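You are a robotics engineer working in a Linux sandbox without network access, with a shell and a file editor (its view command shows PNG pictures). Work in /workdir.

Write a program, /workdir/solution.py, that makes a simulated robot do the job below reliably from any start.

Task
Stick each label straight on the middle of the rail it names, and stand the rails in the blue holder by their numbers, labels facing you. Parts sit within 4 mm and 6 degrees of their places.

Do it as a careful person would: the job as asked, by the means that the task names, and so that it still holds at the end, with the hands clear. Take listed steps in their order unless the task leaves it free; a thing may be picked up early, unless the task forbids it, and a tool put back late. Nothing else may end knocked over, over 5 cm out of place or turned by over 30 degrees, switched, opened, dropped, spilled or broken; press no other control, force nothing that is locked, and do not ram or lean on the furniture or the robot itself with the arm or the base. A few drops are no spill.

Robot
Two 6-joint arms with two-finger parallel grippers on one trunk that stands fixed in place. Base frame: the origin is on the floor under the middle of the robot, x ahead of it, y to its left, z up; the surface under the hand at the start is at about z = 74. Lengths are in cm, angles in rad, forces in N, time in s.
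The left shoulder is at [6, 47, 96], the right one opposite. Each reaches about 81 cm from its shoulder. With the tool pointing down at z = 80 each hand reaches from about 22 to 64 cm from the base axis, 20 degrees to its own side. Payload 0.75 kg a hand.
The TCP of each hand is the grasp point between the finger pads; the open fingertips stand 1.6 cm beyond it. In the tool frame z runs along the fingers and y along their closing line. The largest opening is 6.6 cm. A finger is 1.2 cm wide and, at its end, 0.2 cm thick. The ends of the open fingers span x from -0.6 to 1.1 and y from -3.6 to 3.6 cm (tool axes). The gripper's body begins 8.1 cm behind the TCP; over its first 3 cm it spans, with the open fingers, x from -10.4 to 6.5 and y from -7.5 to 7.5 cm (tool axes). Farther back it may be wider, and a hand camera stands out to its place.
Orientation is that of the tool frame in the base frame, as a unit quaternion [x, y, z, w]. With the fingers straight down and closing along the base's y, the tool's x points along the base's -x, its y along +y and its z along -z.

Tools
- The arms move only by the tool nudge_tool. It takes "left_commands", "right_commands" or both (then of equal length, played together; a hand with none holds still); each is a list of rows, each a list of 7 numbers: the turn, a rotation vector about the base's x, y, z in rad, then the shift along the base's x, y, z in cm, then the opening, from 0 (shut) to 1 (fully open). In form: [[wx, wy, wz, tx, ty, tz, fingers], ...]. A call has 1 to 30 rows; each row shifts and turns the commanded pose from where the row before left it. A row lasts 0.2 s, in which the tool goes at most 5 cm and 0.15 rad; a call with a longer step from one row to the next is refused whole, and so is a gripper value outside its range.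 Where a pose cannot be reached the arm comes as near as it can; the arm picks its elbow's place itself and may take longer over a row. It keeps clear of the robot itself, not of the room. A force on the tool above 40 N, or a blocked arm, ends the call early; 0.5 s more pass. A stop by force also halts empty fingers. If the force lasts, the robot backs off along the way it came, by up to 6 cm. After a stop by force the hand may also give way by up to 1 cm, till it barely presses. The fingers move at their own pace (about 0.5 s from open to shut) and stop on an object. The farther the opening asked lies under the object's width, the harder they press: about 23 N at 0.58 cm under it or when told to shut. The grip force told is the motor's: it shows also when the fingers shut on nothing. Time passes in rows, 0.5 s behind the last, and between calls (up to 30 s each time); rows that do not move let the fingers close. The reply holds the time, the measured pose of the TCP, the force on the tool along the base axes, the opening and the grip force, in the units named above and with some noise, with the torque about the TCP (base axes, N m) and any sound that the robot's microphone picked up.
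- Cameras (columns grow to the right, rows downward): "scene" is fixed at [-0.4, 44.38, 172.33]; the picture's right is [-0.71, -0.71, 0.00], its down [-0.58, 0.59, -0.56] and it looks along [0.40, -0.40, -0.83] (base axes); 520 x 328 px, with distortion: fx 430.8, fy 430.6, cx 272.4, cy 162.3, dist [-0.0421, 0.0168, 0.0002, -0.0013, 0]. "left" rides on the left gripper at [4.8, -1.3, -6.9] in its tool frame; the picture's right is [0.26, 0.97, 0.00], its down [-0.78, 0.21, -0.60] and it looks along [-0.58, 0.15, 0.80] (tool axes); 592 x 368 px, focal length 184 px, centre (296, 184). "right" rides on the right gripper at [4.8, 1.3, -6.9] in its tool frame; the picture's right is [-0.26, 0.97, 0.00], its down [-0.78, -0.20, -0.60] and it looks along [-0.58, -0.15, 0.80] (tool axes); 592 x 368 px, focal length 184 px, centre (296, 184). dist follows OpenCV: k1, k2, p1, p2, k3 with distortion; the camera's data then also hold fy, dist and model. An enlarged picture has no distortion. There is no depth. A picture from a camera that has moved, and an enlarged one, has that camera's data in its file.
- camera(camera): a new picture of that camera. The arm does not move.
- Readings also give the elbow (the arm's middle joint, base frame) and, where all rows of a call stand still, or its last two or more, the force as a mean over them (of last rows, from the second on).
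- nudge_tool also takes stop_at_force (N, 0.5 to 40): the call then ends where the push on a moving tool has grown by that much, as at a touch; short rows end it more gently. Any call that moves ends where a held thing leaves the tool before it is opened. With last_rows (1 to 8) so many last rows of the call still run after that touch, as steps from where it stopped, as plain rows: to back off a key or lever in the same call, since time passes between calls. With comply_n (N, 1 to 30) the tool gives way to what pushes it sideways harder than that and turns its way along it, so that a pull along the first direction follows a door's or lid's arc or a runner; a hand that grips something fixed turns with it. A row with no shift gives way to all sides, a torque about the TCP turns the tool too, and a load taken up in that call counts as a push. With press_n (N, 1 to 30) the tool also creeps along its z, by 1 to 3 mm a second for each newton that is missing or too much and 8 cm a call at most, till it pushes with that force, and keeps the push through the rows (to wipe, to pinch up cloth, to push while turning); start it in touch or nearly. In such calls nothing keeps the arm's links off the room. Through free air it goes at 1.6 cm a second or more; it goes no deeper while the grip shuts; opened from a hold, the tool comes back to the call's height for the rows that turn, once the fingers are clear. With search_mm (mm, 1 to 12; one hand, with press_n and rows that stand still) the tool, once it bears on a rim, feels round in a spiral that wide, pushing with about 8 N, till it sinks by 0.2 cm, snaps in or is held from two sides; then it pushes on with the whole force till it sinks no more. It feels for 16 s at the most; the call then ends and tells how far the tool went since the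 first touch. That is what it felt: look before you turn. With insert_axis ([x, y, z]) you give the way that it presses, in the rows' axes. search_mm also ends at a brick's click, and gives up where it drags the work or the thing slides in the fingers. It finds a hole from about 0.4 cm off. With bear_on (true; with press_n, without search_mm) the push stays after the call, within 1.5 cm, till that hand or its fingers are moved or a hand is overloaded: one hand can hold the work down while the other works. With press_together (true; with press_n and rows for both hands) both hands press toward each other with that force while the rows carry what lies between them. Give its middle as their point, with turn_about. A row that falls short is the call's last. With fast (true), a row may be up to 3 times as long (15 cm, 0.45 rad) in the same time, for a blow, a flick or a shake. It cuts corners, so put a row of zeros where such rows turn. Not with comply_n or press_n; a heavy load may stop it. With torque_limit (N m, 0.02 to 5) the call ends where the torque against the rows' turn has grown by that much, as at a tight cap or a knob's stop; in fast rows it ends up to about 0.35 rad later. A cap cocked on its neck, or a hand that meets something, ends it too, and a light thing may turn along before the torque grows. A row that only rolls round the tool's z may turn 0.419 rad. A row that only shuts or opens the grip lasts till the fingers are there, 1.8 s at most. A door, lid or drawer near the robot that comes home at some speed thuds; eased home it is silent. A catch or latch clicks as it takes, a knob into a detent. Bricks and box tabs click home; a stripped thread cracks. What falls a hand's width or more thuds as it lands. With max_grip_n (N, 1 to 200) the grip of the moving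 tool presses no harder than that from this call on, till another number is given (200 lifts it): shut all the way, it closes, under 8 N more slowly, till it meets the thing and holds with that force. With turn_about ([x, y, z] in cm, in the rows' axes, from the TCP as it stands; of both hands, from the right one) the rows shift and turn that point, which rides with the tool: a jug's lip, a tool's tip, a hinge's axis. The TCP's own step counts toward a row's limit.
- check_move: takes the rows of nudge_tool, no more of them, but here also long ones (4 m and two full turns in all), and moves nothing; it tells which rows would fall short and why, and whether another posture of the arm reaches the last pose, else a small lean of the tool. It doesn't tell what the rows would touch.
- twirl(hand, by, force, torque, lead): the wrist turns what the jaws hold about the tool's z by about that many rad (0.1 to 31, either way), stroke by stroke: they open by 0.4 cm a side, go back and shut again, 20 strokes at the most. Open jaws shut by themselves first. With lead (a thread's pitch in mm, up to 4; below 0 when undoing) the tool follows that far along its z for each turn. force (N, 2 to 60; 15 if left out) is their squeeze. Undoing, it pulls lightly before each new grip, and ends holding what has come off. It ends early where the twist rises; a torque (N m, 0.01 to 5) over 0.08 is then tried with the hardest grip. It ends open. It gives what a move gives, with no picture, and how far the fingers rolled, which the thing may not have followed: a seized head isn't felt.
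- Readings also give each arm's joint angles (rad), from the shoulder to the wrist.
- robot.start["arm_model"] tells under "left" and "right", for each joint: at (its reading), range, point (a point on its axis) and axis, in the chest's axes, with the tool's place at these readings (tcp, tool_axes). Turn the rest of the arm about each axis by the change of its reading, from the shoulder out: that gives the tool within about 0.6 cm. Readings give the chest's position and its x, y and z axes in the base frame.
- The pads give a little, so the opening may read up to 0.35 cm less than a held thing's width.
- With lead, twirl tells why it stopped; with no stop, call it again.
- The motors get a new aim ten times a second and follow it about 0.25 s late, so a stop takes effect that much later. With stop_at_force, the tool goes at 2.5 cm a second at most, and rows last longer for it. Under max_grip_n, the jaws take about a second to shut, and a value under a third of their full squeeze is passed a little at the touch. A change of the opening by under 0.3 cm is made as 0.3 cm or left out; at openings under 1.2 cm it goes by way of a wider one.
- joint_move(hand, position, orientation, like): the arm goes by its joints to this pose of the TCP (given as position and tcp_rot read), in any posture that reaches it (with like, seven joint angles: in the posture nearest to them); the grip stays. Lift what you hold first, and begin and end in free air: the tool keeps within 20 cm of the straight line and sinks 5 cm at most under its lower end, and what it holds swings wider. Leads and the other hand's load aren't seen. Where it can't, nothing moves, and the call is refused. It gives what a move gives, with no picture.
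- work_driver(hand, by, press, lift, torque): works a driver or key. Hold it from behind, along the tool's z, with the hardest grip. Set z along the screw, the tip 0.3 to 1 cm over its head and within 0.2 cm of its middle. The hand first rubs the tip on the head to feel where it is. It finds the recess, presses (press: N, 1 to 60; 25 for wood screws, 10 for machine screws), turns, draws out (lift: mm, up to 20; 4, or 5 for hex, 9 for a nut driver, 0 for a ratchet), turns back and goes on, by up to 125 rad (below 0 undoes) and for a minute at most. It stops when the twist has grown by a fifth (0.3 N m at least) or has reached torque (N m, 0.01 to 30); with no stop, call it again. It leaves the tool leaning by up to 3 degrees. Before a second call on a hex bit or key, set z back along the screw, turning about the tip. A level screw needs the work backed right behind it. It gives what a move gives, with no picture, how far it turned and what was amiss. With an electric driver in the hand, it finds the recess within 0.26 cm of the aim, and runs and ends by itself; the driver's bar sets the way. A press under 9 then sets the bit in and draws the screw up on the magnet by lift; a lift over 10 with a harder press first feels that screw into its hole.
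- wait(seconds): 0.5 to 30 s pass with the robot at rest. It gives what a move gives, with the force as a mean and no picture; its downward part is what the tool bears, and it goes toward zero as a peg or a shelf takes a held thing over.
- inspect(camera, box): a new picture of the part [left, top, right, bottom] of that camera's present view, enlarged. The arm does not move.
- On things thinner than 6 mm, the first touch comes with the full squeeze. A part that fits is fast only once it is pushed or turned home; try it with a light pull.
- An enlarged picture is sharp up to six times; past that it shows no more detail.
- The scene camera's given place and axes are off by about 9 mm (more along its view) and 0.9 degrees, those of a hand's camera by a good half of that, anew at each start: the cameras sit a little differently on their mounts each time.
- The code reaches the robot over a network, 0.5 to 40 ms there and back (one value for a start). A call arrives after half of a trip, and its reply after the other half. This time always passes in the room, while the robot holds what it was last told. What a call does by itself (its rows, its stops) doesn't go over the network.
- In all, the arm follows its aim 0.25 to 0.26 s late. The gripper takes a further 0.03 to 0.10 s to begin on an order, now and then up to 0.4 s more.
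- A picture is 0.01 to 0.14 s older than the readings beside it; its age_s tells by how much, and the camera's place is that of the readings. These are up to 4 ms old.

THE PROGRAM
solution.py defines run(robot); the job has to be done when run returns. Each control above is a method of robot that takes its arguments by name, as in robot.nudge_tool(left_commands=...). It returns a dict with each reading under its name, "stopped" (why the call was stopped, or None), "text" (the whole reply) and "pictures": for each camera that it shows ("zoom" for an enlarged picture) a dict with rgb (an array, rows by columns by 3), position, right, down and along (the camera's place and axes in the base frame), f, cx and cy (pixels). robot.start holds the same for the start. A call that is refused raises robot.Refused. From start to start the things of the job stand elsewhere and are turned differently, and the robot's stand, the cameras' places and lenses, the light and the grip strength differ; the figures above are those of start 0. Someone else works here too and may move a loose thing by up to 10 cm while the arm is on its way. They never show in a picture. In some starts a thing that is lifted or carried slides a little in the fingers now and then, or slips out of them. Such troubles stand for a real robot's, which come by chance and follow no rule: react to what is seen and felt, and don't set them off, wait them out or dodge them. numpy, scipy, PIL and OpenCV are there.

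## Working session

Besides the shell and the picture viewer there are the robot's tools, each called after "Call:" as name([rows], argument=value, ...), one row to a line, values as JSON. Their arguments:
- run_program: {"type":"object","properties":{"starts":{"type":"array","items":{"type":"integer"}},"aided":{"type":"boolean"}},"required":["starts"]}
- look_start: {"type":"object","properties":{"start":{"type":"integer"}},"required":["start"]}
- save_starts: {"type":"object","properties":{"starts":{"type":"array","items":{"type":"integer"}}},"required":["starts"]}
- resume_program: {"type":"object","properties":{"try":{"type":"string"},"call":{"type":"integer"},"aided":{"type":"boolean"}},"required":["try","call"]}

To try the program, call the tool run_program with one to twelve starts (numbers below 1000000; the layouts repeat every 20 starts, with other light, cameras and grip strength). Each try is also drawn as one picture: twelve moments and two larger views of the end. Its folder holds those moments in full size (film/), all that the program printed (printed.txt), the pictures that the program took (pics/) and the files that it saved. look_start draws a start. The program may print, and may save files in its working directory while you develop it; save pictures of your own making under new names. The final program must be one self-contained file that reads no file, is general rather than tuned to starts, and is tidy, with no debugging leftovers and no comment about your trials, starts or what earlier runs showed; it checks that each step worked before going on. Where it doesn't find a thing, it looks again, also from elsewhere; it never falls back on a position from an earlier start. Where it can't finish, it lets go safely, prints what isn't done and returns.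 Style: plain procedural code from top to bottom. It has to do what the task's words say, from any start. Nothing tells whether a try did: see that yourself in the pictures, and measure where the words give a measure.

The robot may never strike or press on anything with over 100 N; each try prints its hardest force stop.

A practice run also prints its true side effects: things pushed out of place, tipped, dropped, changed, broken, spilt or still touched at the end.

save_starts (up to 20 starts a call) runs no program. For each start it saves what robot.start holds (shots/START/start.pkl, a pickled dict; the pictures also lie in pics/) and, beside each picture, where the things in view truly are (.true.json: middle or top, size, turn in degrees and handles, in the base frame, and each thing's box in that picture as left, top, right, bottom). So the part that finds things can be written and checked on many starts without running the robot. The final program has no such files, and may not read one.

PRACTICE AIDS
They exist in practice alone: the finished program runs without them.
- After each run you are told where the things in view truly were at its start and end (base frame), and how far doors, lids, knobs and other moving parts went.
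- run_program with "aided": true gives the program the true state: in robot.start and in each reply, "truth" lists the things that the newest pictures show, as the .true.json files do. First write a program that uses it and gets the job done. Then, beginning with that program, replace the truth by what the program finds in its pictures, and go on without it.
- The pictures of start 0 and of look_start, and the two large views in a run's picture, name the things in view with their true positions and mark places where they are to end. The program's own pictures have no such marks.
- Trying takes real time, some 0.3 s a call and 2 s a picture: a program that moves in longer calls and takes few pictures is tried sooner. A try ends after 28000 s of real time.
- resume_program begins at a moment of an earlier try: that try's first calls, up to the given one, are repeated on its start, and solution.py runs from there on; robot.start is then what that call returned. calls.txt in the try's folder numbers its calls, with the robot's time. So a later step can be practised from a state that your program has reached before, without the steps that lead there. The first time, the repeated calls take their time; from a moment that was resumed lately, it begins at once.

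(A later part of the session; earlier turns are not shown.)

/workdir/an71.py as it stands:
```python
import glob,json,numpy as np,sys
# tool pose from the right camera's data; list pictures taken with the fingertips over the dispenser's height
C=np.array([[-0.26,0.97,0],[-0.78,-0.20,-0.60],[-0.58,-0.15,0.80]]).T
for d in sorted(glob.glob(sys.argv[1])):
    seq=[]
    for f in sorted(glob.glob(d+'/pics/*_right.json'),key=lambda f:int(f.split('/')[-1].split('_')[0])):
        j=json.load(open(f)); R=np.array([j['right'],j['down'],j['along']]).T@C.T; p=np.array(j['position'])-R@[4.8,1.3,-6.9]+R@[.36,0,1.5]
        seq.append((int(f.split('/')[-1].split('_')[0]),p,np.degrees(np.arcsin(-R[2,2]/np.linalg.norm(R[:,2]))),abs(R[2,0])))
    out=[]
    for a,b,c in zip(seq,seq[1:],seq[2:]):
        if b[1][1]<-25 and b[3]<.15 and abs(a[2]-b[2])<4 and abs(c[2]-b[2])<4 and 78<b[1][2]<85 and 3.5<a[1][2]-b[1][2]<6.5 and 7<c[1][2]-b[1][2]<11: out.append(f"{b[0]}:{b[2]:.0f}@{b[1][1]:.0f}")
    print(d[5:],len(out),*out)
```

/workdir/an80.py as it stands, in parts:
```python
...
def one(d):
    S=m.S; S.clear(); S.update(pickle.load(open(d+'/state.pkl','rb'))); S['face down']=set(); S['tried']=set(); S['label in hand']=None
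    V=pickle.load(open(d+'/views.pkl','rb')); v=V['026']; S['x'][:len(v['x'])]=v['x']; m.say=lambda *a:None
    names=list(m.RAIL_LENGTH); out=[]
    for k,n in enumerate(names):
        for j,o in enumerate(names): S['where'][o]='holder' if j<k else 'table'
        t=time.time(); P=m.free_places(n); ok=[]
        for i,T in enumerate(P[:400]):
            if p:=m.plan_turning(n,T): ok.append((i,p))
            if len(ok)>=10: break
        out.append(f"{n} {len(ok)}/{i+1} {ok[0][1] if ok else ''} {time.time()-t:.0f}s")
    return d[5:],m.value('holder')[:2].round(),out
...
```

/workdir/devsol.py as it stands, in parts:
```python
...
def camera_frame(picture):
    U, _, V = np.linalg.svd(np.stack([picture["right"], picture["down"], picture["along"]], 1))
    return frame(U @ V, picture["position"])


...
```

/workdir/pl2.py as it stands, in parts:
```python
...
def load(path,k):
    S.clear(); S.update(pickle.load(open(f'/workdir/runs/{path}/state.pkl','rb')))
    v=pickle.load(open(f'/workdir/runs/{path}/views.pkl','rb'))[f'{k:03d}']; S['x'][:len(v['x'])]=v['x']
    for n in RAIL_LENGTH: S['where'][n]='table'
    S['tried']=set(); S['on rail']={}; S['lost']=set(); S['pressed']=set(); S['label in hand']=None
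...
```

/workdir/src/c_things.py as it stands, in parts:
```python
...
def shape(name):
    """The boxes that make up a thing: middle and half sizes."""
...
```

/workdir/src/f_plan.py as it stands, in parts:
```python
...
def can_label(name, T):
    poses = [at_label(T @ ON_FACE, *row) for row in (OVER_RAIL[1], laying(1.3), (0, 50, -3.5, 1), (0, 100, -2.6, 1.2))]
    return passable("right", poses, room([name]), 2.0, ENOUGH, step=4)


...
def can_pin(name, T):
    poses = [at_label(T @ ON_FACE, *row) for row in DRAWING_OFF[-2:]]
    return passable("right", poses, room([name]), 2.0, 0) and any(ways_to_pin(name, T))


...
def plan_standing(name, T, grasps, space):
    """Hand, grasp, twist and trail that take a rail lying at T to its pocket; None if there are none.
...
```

```bash
cd /workdir && python3 - <<'E'
import cv2,glob,numpy as np
def num(f): return int(f.split('/')[-1].split('_')[0])
fs=sorted(glob.glob('runs/206_start460/pics/*_right.png'),key=num); n=[num(f) for f in fs]
i,j,k=n.index(89),n.index(310),n.index(569)
sel=fs[i-1:i+2]+fs[j-1:j+2]+fs[k-4:k+1]+fs[k+2:k+7]
ims=[]
for f in sel:
    im=cv2.resize(cv2.imread(f),(444,276),interpolation=cv2.INTER_AREA); cv2.putText(im,f"{num(f)}",(5,18),0,0.6,(0,255,255),2); ims.append(im)
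cv2.imwrite('o.png',np.vstack([np.hstack(ims[a:a+4]) for a in range(0,16,4)]))
E
```

```text
(no output)
```

View /workdir/o.png

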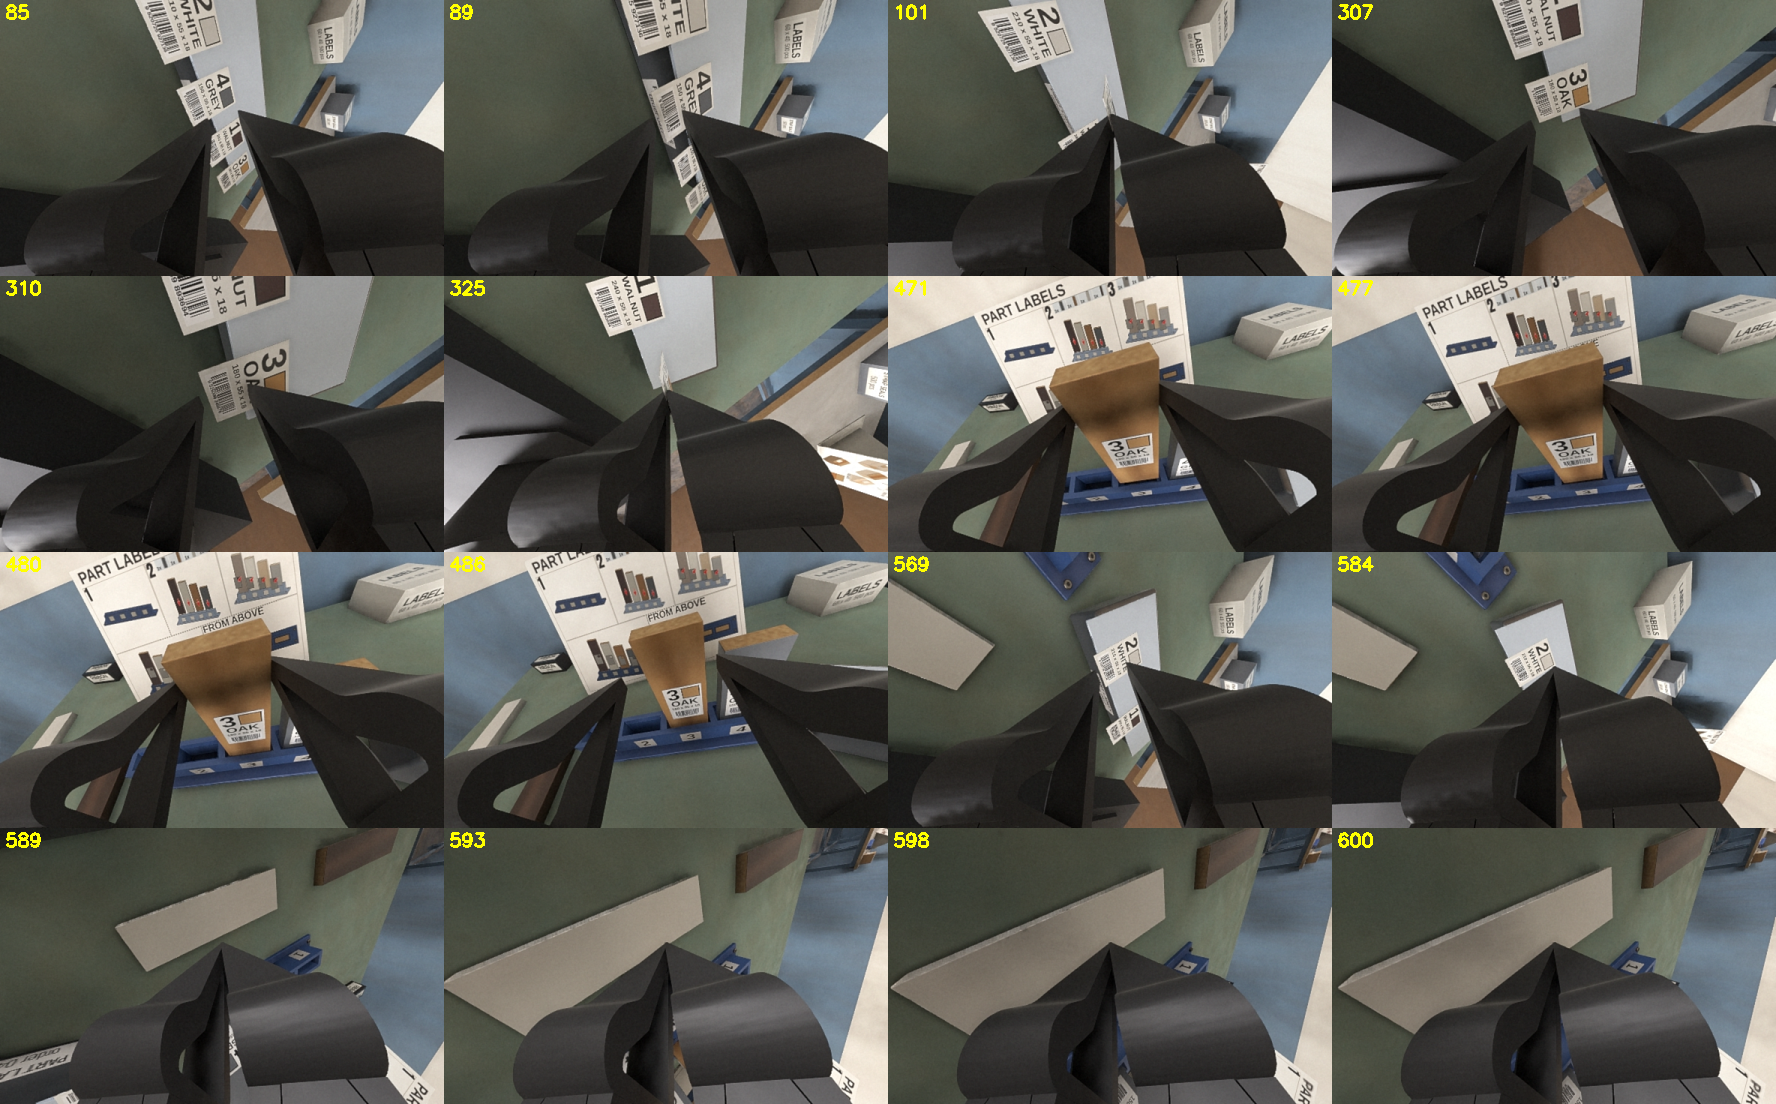

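```bash
cd /workdir && sed -n 1,46p src/d_room.py | grep -n -A12 "^def room\|^HAND_BALLS"; ls runs/206_start460/film | tr '\n' ' '; python3 - <<'E'
import cv2,glob,json,numpy as np
d='runs/206_start460'
js=glob.glob(d+'/pics/*scene.json')
ims=[]
for f in sorted(glob.glob(d+'/film/*.png')):
    im=cv2.imread(f); s=im.shape[1]/520
    if js:
        j=json.load(open(js[0])); v=np.array([34,-30,81.6])-j['position']; z=v@j['along']; u,w=(j['f']*(v@j['right'])/z+j['cx'])*s,(j['f']*(v@j['down'])/z+j['cy'])*s
        im=cv2.getRectSubPix(im,(int(130*s),int(100*s)),(u,w))
    im=cv2.resize(im,(444,340),interpolation=cv2.INTER_CUBIC); cv2.putText(im,f.split('/')[-1],(5,18),0,0.6,(0,255,255),2); ims.append(im)
cv2.imwrite('o.png',np.vstack([np.hstack(ims[a:a+4]) for a in range(0,12,4)]))
# hand pictures in which the white label's place is in the frame
ims=[]
for f in sorted(glob.glob(d+'/pics/*t.json'),key=lambda f:int(f.split('/')[-1].split('_')[0])):
    n=int(f.split('/')[-1].split('_')[0])
    if not 100<n<570: continue
    j=json.load(open(f)); v=np.array([36.8,-30.5,81.6])-j['position']; z=v@j['along']
    u,w=j['f']*(v@j['right'])/z+j['cx'],j['f']*(v@j['down'])/z+j['cy']
    if z>0 and 0<u<592 and 0<w<368 and v[2]<-3:
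        im=cv2.resize(cv2.getRectSubPix(cv2.imread(f[:-4]+'png'),(148,110),(u,w)),(222,165)); cv2.putText(im,f.split('/')[-1][:-5],(5,18),0,0.6,(0,255,255),2); ims.append(im)
ims=[ims[i] for i in np.unique(np.linspace(0,len(ims)-1,32).astype(int))]
while len(ims)%8: ims.append(0*ims[0])
cv2.imwrite('o.png',np.vstack([cv2.imread('o.png')]+[np.hstack(ims[a:a+8]) for a in range(0,len(ims),8)]))
E
```

```text
9:HAND_BALLS = np.array([(x, y, -9.4, 1.7) for x in (-1, 1.2) for y in (-6.2, -3.7, -1.2, 1.2, 3.7, 6.2)]
10-                      + [(5.4, -1.3, -7.7, 1.6), (5.4, 1.3, -7.7, 1.6), (-8.6, 0, -11.9, 2.9), (-4.8, 0, -13, 2.4),
11-                         (0, 0, -12.5, 3.2), (0, 0, -16, 3.6), (0, 0, -20, 3.8)])
12-LABEL_BALLS = np.array([(x, 0, z, 0.6) for x in (-1.2, 0.4, 2) for z in (2.6, 4.4, 6.2)])
13-HAND_BOXES = [(shift(z=-2.5), (2, 2, 4)), (shift(-2, 0, -15), (9, 7.5, 8))]
14-CLUTTER_TOP = 101.0
15-WRIST_BEND = 0.25       # the wrist is kept this far from straight, where the robot can't steer it
16-EASY_RANGE = np.array([[-2.97, -1.73, 0.6, -2.97, WRIST_BEND, -2.97], [2.97, 1.15, 2.86, 2.97, 2.14, 2.97]])
17-
18-
19-def map_table(views):
20-    """From several pictures: how far each cell is from the table's rim, and from unknown things on it."""
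21-    plans = np.array([from_above(view, 0, ()) for view in views])
--
42:def room(but=(), hands=()):
43-    """The boxes to keep clear of, stacked for room_around."""
44-    frames, halves = zip(*boxes(but), *[(tool_pose(hand) @ B, half) for hand in hands for B, half in HAND_BOXES])
45-    return inv(np.array(frames)), np.array(halves)
46-
00_0s.png 01_37s.png 02_60s.png 03_124s.png 04_181s.png 05_254s.png 06_323s.png 07_456s.png 08_644s.png 09_842s.png 10_935s.png 11_1053s.png 
```

View /workdir/o.png

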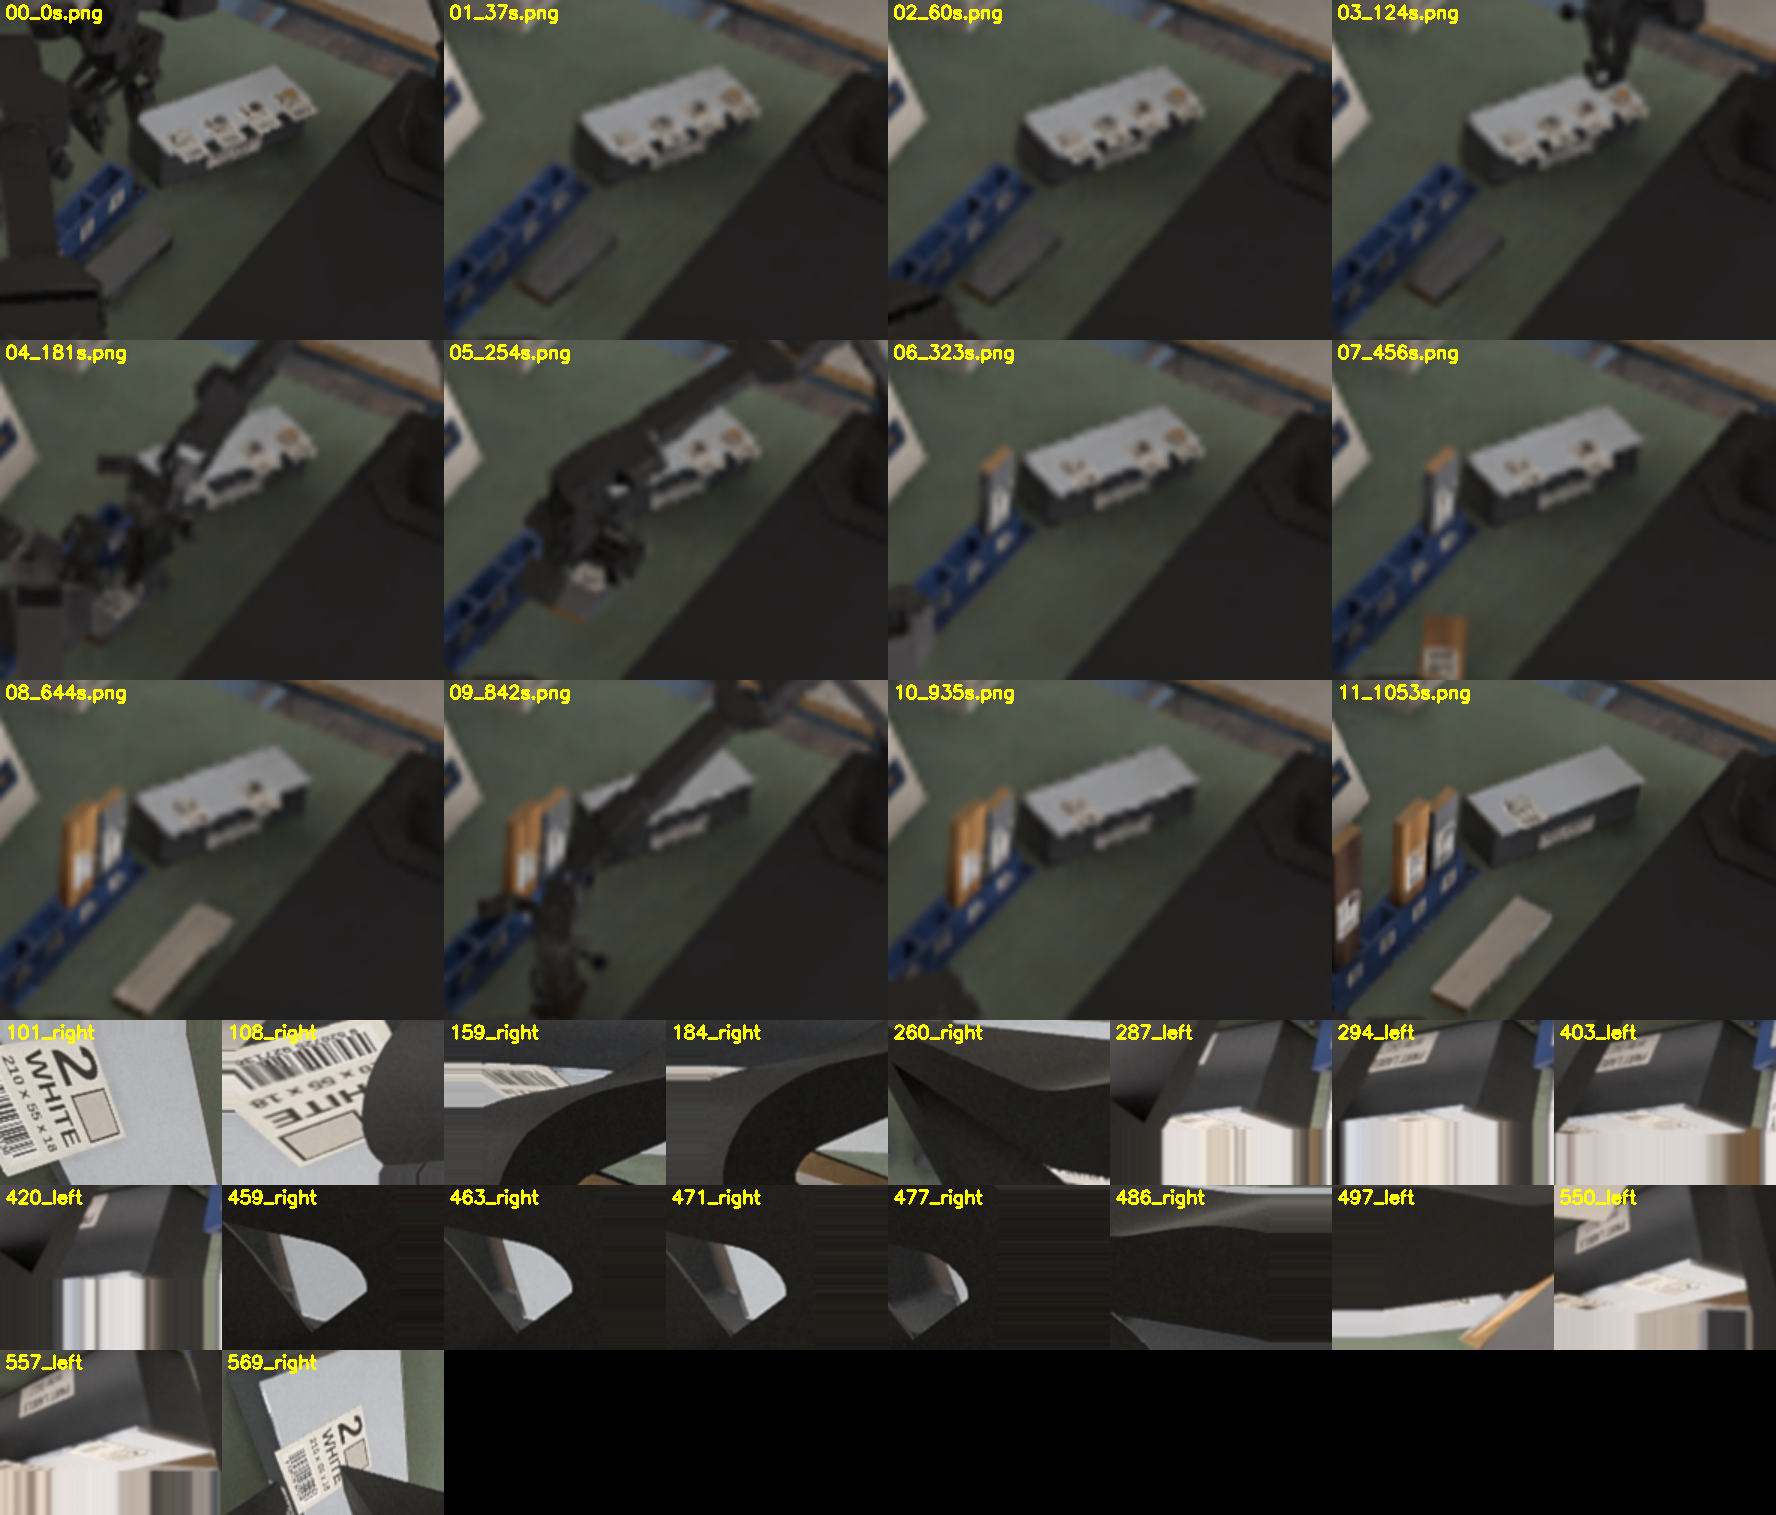

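```bash
cd /workdir && python3 - <<'E'
s=open('an83.py').read()
a=s[s.index("            i=next("):s.index("        out.append")]
b='''            res.append(str([next((i for i,T in enumerate(P[:700]) if f(T)),None) for f in (lambda T:m.can_pin(n,T) and m.can_label(n,T),lambda T:m.plan_standing(n,T,g,.3))]))
'''
open('an83.py','w').write(s.replace(a,b))
E
timeout 45 python3 an83.py
```

```text
188_start320 ['grey [0, 3]/[0, 3]', 'oak [0, 1]/[0, 1]']
188_start301 ['grey [12, 1]/[12, 1]', 'oak [27, 3]/[27, 3]']
189_start303 ['grey [18, 11]/[18, 11]', 'oak [8, 1]/[8, 1]']
188_start304 ['grey [0, 3]/[0, 3]', 'oak [0, 1]/[0, 1]']
188_start305 ['grey [0, 3]/[0, 3]', 'oak [0, 1]/[0, 1]']
188_start306 ['grey [0, 1]/[0, 1]', 'oak [0, 3]/[0, 3]']
189_start309 ['grey [92, 1]/[92, 1]', 'oak [86, 1]/[86, 1]']
188_start310 ['grey [0, 1]/[0, 1]', 'oak [0, 1]/[0, 1]']
188_start311 ['grey [206, 1]/[206, 1]', 'oak [182, 13]/[182, 13]']
189_start314 ['grey [4, 1]/[4, 1]', 'oak [29, 8]/[29, 8]']
188_start316 ['grey [0, 1]/[0, 1]', 'oak [0, 1]/[0, 1]']
189_start308 ['grey [0, 1]/[0, 1]', 'oak [0, 1]/[0, 1]']
189_start312 ['grey [0, 1]/[0, 1]', 'oak [0, 1]/[0, 1]']
188_start319 ['grey [122, 1]/[122, 1]', 'oak [99, 1]/[99, 1]']
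188_start302 ['grey [38, 1]/[38, 1]', 'oak [24, 1]/[24, 1]']
188_start307 ['grey [100, 1]/[100, 1]', 'oak [79, 1]/[79, 1]']
189_start313 ['grey [0, 1]/[0, 1]', 'oak [0, 1]/[0, 1]']
189_start315 ['grey [0, 1]/[0, 1]', 'oak [0, 1]/[0, 1]']
189_start317 ['grey [24, 1]/[24, 1]', 'oak [10, 1]/[10, 1]']
189_start318 ['grey [34, 1]/[34, 1]', 'oak [190, 1]/[190, 1]']
```

Call:
run_program(starts=[480,481,482,483,484,485,486,487,488,489,490,491])

```text
start 480: the program ran to its end; ended at 1119 s after 914 calls; force stops 0; side effects: none; picture: runs/208_start480/film.png
truly, at the start (base frame, cm): walnut rail middle [40.4, 14.3, 74.9], turned -93.0 degrees; walnut rail label middle [30.7, -40.0, 81.6], turned -115.0 degrees; white rail middle [49.1, 38.4, 74.9], turned -83.0 degrees; white rail label middle [35.8, -29.1, 81.6], turned -115.0 degrees; oak rail middle [37.3, 25.0, 74.9], turned -81.0 degrees; oak rail label middle [28.2, -45.4, 81.6], turned -115.0 degrees; grey rail middle [33.8, -11.0, 74.9], turned -5.0 degrees; grey rail label middle [33.3, -34.6, 81.6], turned -115.0 degrees; labelling leaflet middle [67.5, -6.6, 87.3], turned -85.0 degrees; part label dispenser middle [35.8, -39.0, 77.7], turned -115.0 degrees; ribbon box middle [75.0, 34.0, 76.5], turned -100.0 degrees
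truly, at the end (base frame, cm): walnut rail middle [42.0, 2.9, 86.8], turned -90.0 degrees; walnut rail label middle [41.1, 2.9, 86.9], turned -90.0 degrees; white rail middle [41.9, -4.3, 85.3], turned -90.0 degrees; white rail label middle [41.0, -4.4, 85.5], turned -90.0 degrees; oak rail middle [41.9, -11.7, 83.8], turned -90.0 degrees; oak rail label middle [41.0, -11.7, 83.9], turned -90.0 degrees; grey rail middle [42.0, -18.8, 82.3], turned 90.0 degrees; grey rail label middle [41.1, -18.8, 82.4], turned -90.0 degrees; part label dispenser middle [35.8, -39.0, 77.7], turned -115.0 degrees

start 481: the program ran to its end; ended at 1197 s after 1050 calls; force stops 1, the hardest at 40 N; side effects: none; picture: runs/208_start481/film.png
truly, at the start (base frame, cm): walnut rail middle [38.5, -2.7, 74.9], turned -75.0 degrees; walnut rail label middle [25.1, -53.8, 81.6], turned -116.0 degrees; white rail middle [42.3, 23.5, 74.9], turned 79.0 degrees; white rail label middle [30.2, -43.0, 81.6], turned -116.0 degrees; oak rail middle [32.8, 8.7, 74.9], turned -95.0 degrees; oak rail label middle [22.5, -59.2, 81.6], turned -116.0 degrees; grey rail middle [26.2, -26.7, 74.9], turned -3.0 degrees; grey rail label middle [27.6, -48.4, 81.6], turned -116.0 degrees; labelling leaflet middle [67.6, -30.3, 87.3], turned -98.0 degrees; part label dispenser middle [30.1, -52.9, 77.7], turned -116.0 degrees
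truly, at the end (base frame, cm): walnut rail middle [42.1, -12.3, 86.8], turned -90.0 degrees; walnut rail label middle [41.1, -12.3, 86.7], turned -90.0 degrees; white rail middle [41.9, -19.4, 85.3], turned 90.0 degrees; white rail label middle [41.0, -19.5, 85.3], turned -90.0 degrees; oak rail middle [41.9, -26.7, 83.8], turned -90.0 degrees; oak rail label middle [41.0, -27.0, 82.7], turned -90.0 degrees; grey rail middle [42.0, -33.9, 82.3], turned -90.0 degrees; grey rail label middle [41.1, -33.9, 82.5], turned -90.0 degrees; part label dispenser middle [33.7, -54.7, 77.7], turned -120.0 degrees
Not done: the label was not seen true on the middle of the oak rail.

start 482: the program ran to its end; ended at 1050 s after 829 calls; force stops 0; side effects: none; picture: runs/208_start482/film.png
truly, at the start (base frame, cm): walnut rail middle [41.0, -0.6, 74.9], turned 93.0 degrees; walnut rail label middle [46.7, -60.6, 81.6], turned -82.0 degrees; white rail middle [43.7, 20.8, 74.9], turned -125.0 degrees; white rail label middle [45.0, -48.8, 81.6], turned -82.0 degrees; oak rail middle [36.8, 8.1, 74.9], turned -89.0 degrees; oak rail label middle [47.5, -66.6, 81.6], turned -82.0 degrees; grey rail middle [29.0, -24.1, 74.9], turned -93.0 degrees; grey rail label middle [45.8, -54.7, 81.6], turned -82.0 degrees
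truly, at the end (base frame, cm): walnut rail middle [47.0, -12.3, 86.8], turned 90.0 degrees; walnut rail label middle [46.1, -12.4, 86.9], turned -90.0 degrees; white rail middle [47.0, -19.5, 85.3], turned 90.0 degrees; white rail label middle [46.1, -19.6, 85.2], turned -90.0 degrees; oak rail middle [47.0, -26.7, 83.8], turned -90.0 degrees; oak rail label middle [46.0, -26.7, 83.8], turned -90.0 degrees; grey rail middle [47.0, -33.9, 82.3], turned -90.0 degrees; grey rail label middle [46.1, -33.9, 82.5], turned -90.0 degrees; part label dispenser middle [50.2, -57.1, 77.7], turned -82.0 degrees

start 483: the program ran to its end; ended at 991 s after 863 calls; force stops 0; side effects: none; picture: runs/208_start483/film.png
truly, at the start (base frame, cm): walnut rail middle [43.4, -1.5, 74.9], turned -97.0 degrees; walnut rail label middle [35.7, -46.2, 81.6], turned -67.0 degrees; white rail middle [51.2, 17.5, 74.9], turned -88.0 degrees; white rail label middle [31.1, -35.1, 81.6], turned -67.0 degrees; oak rail middle [38.1, 8.6, 74.9], turned -89.0 degrees; oak rail label middle [38.0, -51.8, 81.6], turned -67.0 degrees; grey rail middle [36.5, -17.1, 74.9], turned 59.0 degrees; grey rail label middle [33.4, -40.7, 81.6], turned -67.0 degrees; part label dispenser middle [38.3, -41.9, 77.7], turned -67.0 degrees
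truly, at the end (base frame, cm): walnut rail middle [52.1, -12.2, 86.8], turned -90.0 degrees; walnut rail label middle [51.2, -12.1, 86.8], turned -90.0 degrees; white rail middle [52.1, -19.5, 85.3], turned 90.0 degrees; white rail label middle [51.2, -19.5, 85.2], turned -90.0 degrees; oak rail middle [52.0, -26.6, 83.8], turned 90.0 degrees; oak rail label middle [51.1, -26.5, 83.8], turned -90.0 degrees; grey rail middle [52.0, -33.8, 82.3], turned -89.0 degrees; grey rail label middle [51.1, -33.8, 82.4], turned -89.0 degrees; part label dispenser middle [38.1, -42.0, 77.7], turned -68.0 degrees

start 484: the program ran to its end; ended at 1117 s after 942 calls; force stops 0; side effects: none; picture: runs/208_start484/film.png
truly, at the start (base frame, cm): walnut rail middle [30.3, 8.8, 74.9], turned -97.0 degrees; walnut rail label middle [30.9, -50.4, 81.6], turned -96.0 degrees; white rail middle [34.3, 30.4, 74.9], turned -111.0 degrees; white rail label middle [32.2, -38.5, 81.6], turned -96.0 degrees; oak rail middle [31.5, 18.7, 74.9], turned -83.0 degrees; oak rail label middle [30.2, -56.4, 81.6], turned -96.0 degrees; grey rail middle [25.9, -14.2, 74.9], turned -102.0 degrees; grey rail label middle [31.5, -44.4, 81.6], turned -96.0 degrees; labelling leaflet middle [66.7, -17.1, 87.3], turned -91.0 degrees; part label dispenser middle [35.3, -47.9, 77.7], turned -96.0 degrees
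truly, at the end (base frame, cm): walnut rail middle [42.0, -2.1, 86.8], turned -90.0 degrees; walnut rail label middle [41.1, -2.0, 86.8], turned -90.0 degrees; white rail middle [42.0, -9.3, 85.3], turned -90.0 degrees; white rail label middle [41.1, -9.6, 85.6], turned -90.0 degrees; oak rail middle [42.0, -16.5, 83.8], turned -90.0 degrees; oak rail label middle [41.1, -16.5, 83.7], turned -90.0 degrees; grey rail middle [42.1, -23.8, 82.3], turned -90.0 degrees; grey rail label middle [41.1, -23.7, 82.3], turned -90.0 degrees; part label dispenser middle [35.1, -47.9, 77.7], turned -97.0 degrees

start 485: the program ran to its end; ended at 1068 s after 916 calls; force stops 0; side effects: none; picture: runs/208_start485/film.png
truly, at the start (base frame, cm): walnut rail middle [29.4, 9.4, 74.9], turned -88.0 degrees; walnut rail label middle [29.8, -47.3, 81.6], turned -83.0 degrees; white rail middle [42.6, 31.5, 74.9], turned -116.0 degrees; white rail label middle [28.5, -35.3, 81.6], turned -83.0 degrees; oak rail middle [23.7, 17.0, 74.9], turned -91.0 degrees; oak rail label middle [30.5, -53.2, 81.6], turned -83.0 degrees; grey rail middle [26.9, -15.8, 74.9], turned -60.0 degrees; grey rail label middle [29.1, -41.3, 81.6], turned -83.0 degrees; labelling leaflet middle [65.6, -10.5, 87.3], turned -80.0 degrees; part label dispenser middle [33.6, -43.8, 77.7], turned -83.0 degrees
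truly, at the end (base frame, cm): walnut rail middle [41.9, -2.2, 86.8], turned -90.0 degrees; walnut rail label middle [41.0, -2.2, 87.0], turned -90.0 degrees; white rail middle [42.1, -9.4, 85.3], turned -90.0 degrees; white rail label middle [41.2, -9.6, 85.3], turned -90.0 degrees; oak rail middle [41.9, -16.6, 83.8], turned -90.0 degrees; oak rail label middle [41.0, -16.5, 83.8], turned -90.0 degrees; grey rail middle [42.0, -23.8, 82.3], turned -90.0 degrees; grey rail label middle [41.1, -23.8, 82.4], turned -90.0 degrees; part label dispenser middle [33.5, -43.8, 77.7], turned -83.0 degrees

start 486: the program ran to its end; ended at 1008 s after 857 calls; force stops 0; side effects: none; picture: runs/208_start486/film.png
truly, at the start (base frame, cm): walnut rail middle [36.2, 4.9, 74.9], turned -90.0 degrees; walnut rail label middle [29.7, -52.8, 81.6], turned -85.0 degrees; white rail middle [36.4, 28.5, 74.9], turned -61.0 degrees; white rail label middle [28.6, -40.8, 81.6], turned -85.0 degrees; oak rail middle [37.9, 14.4, 74.9], turned -82.0 degrees; oak rail label middle [30.2, -58.8, 81.6], turned -85.0 degrees; grey rail middle [29.2, -8.7, 74.9], turned -91.0 degrees; grey rail label middle [29.1, -46.8, 81.6], turned -85.0 degrees; labelling leaflet middle [64.7, -21.0, 87.3], turned -89.0 degrees
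truly, at the end (base frame, cm): walnut rail middle [42.1, -7.1, 86.8], turned -90.0 degrees; walnut rail label middle [41.1, -7.0, 87.0], turned -90.0 degrees; white rail middle [42.0, -14.4, 85.3], turned -90.0 degrees; white rail label middle [41.1, -14.5, 85.3], turned -90.0 degrees; oak rail middle [41.9, -21.6, 83.8], turned -90.0 degrees; oak rail label middle [41.0, -21.4, 83.9], turned -90.0 degrees; grey rail middle [42.0, -28.9, 82.3], turned -90.0 degrees; grey rail label middle [41.0, -28.9, 82.4], turned -90.0 degrees; part label dispenser middle [33.4, -49.4, 77.7], turned -85.0 degrees

start 487: the program ran to its end; ended at 1097 s after 897 calls; force stops 0; side effects: none; picture: runs/208_start487/film.png
truly, at the start (base frame, cm): walnut rail middle [42.7, -1.3, 74.9], turned -82.0 degrees; walnut rail label middle [47.3, -62.8, 81.6], turned -87.0 degrees; white rail middle [39.6, 23.9, 74.9], turned 5.0 degrees; white rail label middle [46.7, -50.8, 81.6], turned -87.0 degrees; oak rail middle [43.0, 7.5, 74.9], turned -90.0 degrees; oak rail label middle [47.7, -68.8, 81.6], turned -87.0 degrees; grey rail middle [32.5, -22.0, 74.9], turned 27.0 degrees; grey rail label middle [47.0, -56.8, 81.6], turned -87.0 degrees
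truly, at the end (base frame, cm): walnut rail middle [52.0, -12.1, 86.8], turned -90.0 degrees; walnut rail label middle [51.1, -12.1, 86.9], turned -90.0 degrees; white rail middle [52.0, -19.4, 85.3], turned 90.0 degrees; white rail label middle [51.0, -19.3, 85.4], turned -90.0 degrees; oak rail middle [52.1, -26.7, 83.8], turned 90.0 degrees; oak rail label middle [51.1, -26.5, 83.9], turned -90.0 degrees; grey rail middle [52.0, -33.7, 82.3], turned 90.0 degrees; grey rail label middle [51.1, -33.8, 82.4], turned -90.0 degrees; part label dispenser middle [51.1, -59.6, 77.7], turned -88.0 degrees

start 488: the program ran to its end; ended at 1029 s after 855 calls; force stops 0; side effects: none; picture: runs/208_start488/film.png
truly, at the start (base frame, cm): walnut rail middle [42.6, 8.3, 74.9], turned -90.0 degrees; walnut rail label middle [37.1, -51.6, 81.6], turned -83.0 degrees; white rail middle [45.6, 32.9, 74.9], turned 18.0 degrees; white rail label middle [35.7, -39.7, 81.6], turned -83.0 degrees; oak rail middle [39.8, 15.8, 74.9], turned -88.0 degrees; oak rail label middle [37.8, -57.6, 81.6], turned -83.0 degrees; grey rail middle [29.9, -17.4, 74.9], turned 168.0 degrees; grey rail label middle [36.4, -45.7, 81.6], turned -83.0 degrees; labelling leaflet middle [73.3, -12.9, 87.3], turned -92.0 degrees
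truly, at the end (base frame, cm): walnut rail middle [46.9, -2.3, 86.8], turned -90.0 degrees; walnut rail label middle [46.0, -2.4, 86.9], turned -90.0 degrees; white rail middle [47.0, -9.3, 85.3], turned 90.0 degrees; white rail label middle [46.0, -9.1, 85.2], turned -90.0 degrees; oak rail middle [46.9, -16.6, 83.8], turned -90.0 degrees; oak rail label middle [46.0, -16.5, 83.7], turned -90.0 degrees; grey rail middle [47.0, -23.9, 82.3], turned 90.0 degrees; grey rail label middle [46.1, -24.0, 82.3], turned -90.0 degrees; part label dispenser middle [40.9, -48.2, 77.7], turned -83.0 degrees

start 489: the program ran to its end; ended at 1086 s after 928 calls; force stops 0; side effects: none; picture: runs/208_start489/film.png
truly, at the start (base frame, cm): walnut rail middle [35.6, -5.6, 74.9], turned -87.0 degrees; walnut rail label middle [26.9, -59.0, 81.6], turned -107.0 degrees; white rail middle [47.4, 16.5, 74.9], turned 110.0 degrees; white rail label middle [30.4, -47.5, 81.6], turned -107.0 degrees; oak rail middle [31.7, 4.2, 74.9], turned -79.0 degrees; oak rail label middle [25.1, -64.7, 81.6], turned -107.0 degrees; grey rail middle [27.6, -31.6, 74.9], turned -37.0 degrees; grey rail label middle [28.7, -53.2, 81.6], turned -107.0 degrees; part label dispenser middle [31.7, -57.3, 77.7], turned -107.0 degrees; labelling leaflet middle [69.1, -22.5, 87.3], turned -94.0 degrees
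truly, at the end (base frame, cm): walnut rail middle [42.0, -17.3, 86.8], turned -90.0 degrees; walnut rail label middle [41.1, -17.2, 86.9], turned -90.0 degrees; white rail middle [41.9, -24.4, 85.3], turned 90.0 degrees; white rail label middle [41.0, -24.5, 85.4], turned -90.0 degrees; oak rail middle [42.0, -31.6, 83.8], turned -90.0 degrees; oak rail label middle [41.0, -31.5, 83.7], turned -90.0 degrees; grey rail middle [42.0, -38.9, 82.3], turned -90.0 degrees; grey rail label middle [41.1, -39.1, 82.4], turned -90.0 degrees; part label dispenser middle [31.7, -57.3, 77.7], turned -107.0 degrees

start 490: the program ran to its end; ended at 1219 s after 984 calls; force stops 1, the hardest at 73 N; side effects: none; picture: runs/208_start490/film.png
truly, at the start (base frame, cm): walnut rail middle [33.3, 7.4, 74.9], turned -88.0 degrees; walnut rail label middle [29.7, -48.0, 81.6], turned -103.0 degrees; white rail middle [43.6, 34.0, 74.9], turned 35.0 degrees; white rail label middle [32.5, -36.3, 81.6], turned -103.0 degrees; oak rail middle [25.0, 15.9, 74.9], turned -90.0 degrees; oak rail label middle [28.4, -53.8, 81.6], turned -103.0 degrees; grey rail middle [27.4, -16.7, 74.9], turned 104.0 degrees; grey rail label middle [31.1, -42.2, 81.6], turned -103.0 degrees; labelling leaflet middle [63.3, -12.8, 87.3], turned -102.0 degrees; part label dispenser middle [34.5, -46.0, 77.7], turned -103.0 degrees
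truly, at the end (base frame, cm): walnut rail middle [42.1, -2.1, 86.8], turned -90.0 degrees; walnut rail label middle [41.2, -2.0, 86.8], turned -90.0 degrees; white rail middle [42.0, -9.5, 85.3], turned 90.0 degrees; white rail label middle [41.1, -9.4, 85.3], turned -90.0 degrees; oak rail middle [42.0, -16.7, 83.8], turned -90.0 degrees; oak rail label middle [41.1, -16.8, 84.1], turned -90.0 degrees; grey rail middle [42.0, -23.8, 82.3], turned 90.0 degrees; grey rail label middle [41.1, -23.6, 82.4], turned -90.0 degrees; part label dispenser middle [34.4, -46.0, 77.7], turned -103.0 degrees

start 491: the program ran to its end; ended at 1350 s after 1164 calls; force stops 2, the hardest at 113 N; side effects: none; picture: runs/208_start491/film.png
truly, at the start (base frame, cm): walnut rail middle [32.3, -9.0, 74.9], turned -81.0 degrees; walnut rail label middle [31.0, -59.2, 81.6], turned -56.0 degrees; white rail middle [43.7, 18.5, 74.9], turned -44.0 degrees; white rail label middle [24.4, -49.3, 81.6], turned -56.0 degrees; oak rail middle [34.2, 1.4, 74.9], turned -100.0 degrees; oak rail label middle [34.4, -64.2, 81.6], turned -56.0 degrees; grey rail middle [27.2, -31.7, 74.9], turned -27.0 degrees; grey rail label middle [27.7, -54.3, 81.6], turned -56.0 degrees; part label dispenser middle [32.8, -54.4, 77.7], turned -56.0 degrees; labelling leaflet middle [69.2, -27.3, 87.3], turned -87.0 degrees
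truly, at the end (base frame, cm): walnut rail middle [41.9, -17.3, 86.8], turned -90.0 degrees; walnut rail label middle [41.0, -17.4, 86.9], turned -90.0 degrees; white rail middle [41.9, -24.3, 85.3], turned -90.0 degrees; white rail label middle [41.0, -24.4, 85.5], turned -90.0 degrees; oak rail middle [42.0, -31.6, 83.8], turned -90.0 degrees; oak rail label middle [41.0, -31.6, 83.8], turned -90.0 degrees; grey rail middle [42.0, -38.7, 82.3], turned -90.0 degrees; grey rail label middle [41.1, -38.7, 82.0], turned -90.0 degrees; part label dispenser middle [36.0, -52.3, 77.7], turned -65.0 degrees
```

```bash
cd /workdir; cmp solution.py final_v4.py; for r in 208_start491 208_start490 208_start481 206_start459; do echo == $r; ls runs/$r; grep -v -E "^[0-9]+ [0-9.]+ s [a-z_]+$" runs/$r/calls.txt | head -5; grep -v "nudge_tool\|camera\|inspect" runs/$r/calls.txt | head -3; ls runs/$r/film | tr '\n' ' '; done; python3 an71.py 'runs/208_start4[89][01]'; python3 - <<'E'
import cv2,glob,numpy as np
def num(f): return int(f.split('/')[-1].split('_')[0])
for s in (491,490):
    fs=[f for f in sorted(glob.glob(f'/workdir/runs/208_start{s}/pics/*.png'),key=num) if num(f)>70]
    keep=[]; last=None
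    for f in fs:
        im=cv2.resize(cv2.imread(f),(160,100),interpolation=cv2.INTER_AREA)
        if last is None or np.abs(cv2.blur(im,(9,9)).astype(int)-cv2.blur(last,(9,9))).mean()>9:
            last=im.copy(); cv2.putText(im,f"{num(f)}{f.split('_')[-1][0]}",(2,96),0,0.45,(0,255,255),1); keep.append(im)
    print(s,len(fs),len(keep))
    while len(keep)%12: keep.append(0*keep[0])
    cv2.imwrite(f'/workdir/o{s}.png',np.vstack([np.hstack(keep[i:i+12]) for i in range(0,len(keep),12)]))
E
```

```text
== 208_start491
calls.txt
film
film.png
pics
printed.txt
solution.py
89 154.6 s check_move
94 166.1 s check_move
314 445.1 s check_move
00_0s.png 01_37s.png 02_73s.png 03_162s.png 04_226s.png 05_324s.png 06_455s.png 07_629s.png 08_819s.png 09_1008s.png 10_1181s.png 11_1350s.png == 208_start490
calls.txt
film
film.png
pics
printed.txt
solution.py
90 172.3 s check_move
94 178.7 s check_move
330 452.3 s check_move
00_0s.png 01_36s.png 02_72s.png 03_148s.png 04_213s.png 05_297s.png 06_377s.png 07_529s.png 08_735s.png 09_904s.png 10_1056s.png 11_1219s.png == 208_start481
calls.txt
film
film.png
pics
printed.txt
solution.py
86 148.1 s check_move
90 154.2 s check_move
91 154.2 s check_move
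00_0s.png 01_36s.png 02_71s.png 03_139s.png 04_201s.png 05_281s.png 06_430s.png 07_589s.png 08_782s.png 09_917s.png 10_1077s.png 11_1197s.png == 206_start459
calls.txt
film
film.png
pics
printed.txt
solution.py
62 128.8 s check_move
65 134.1 s check_move
253 340.8 s check_move
00_0s.png 01_37s.png 02_61s.png 03_129s.png 04_165s.png 05_235s.png 06_295s.png 07_417s.png 08_525s.png 09_729s.png 10_852s.png 11_967s.png 208_start480 4 126:52@-34 339:75@-44 601:57@-28 808:76@-39
208_start481 4 117:80@-47 467:75@-59 739:71@-44 948:76@-54
208_start490 4 121:71@-42 378:76@-53 647:49@-36 837:71@-48
208_start491 6 120:56@-55 364:57@-65 669:76@-46 700:75@-46 731:75@-46 985:57@-57
491 180 144
490 163 134
```

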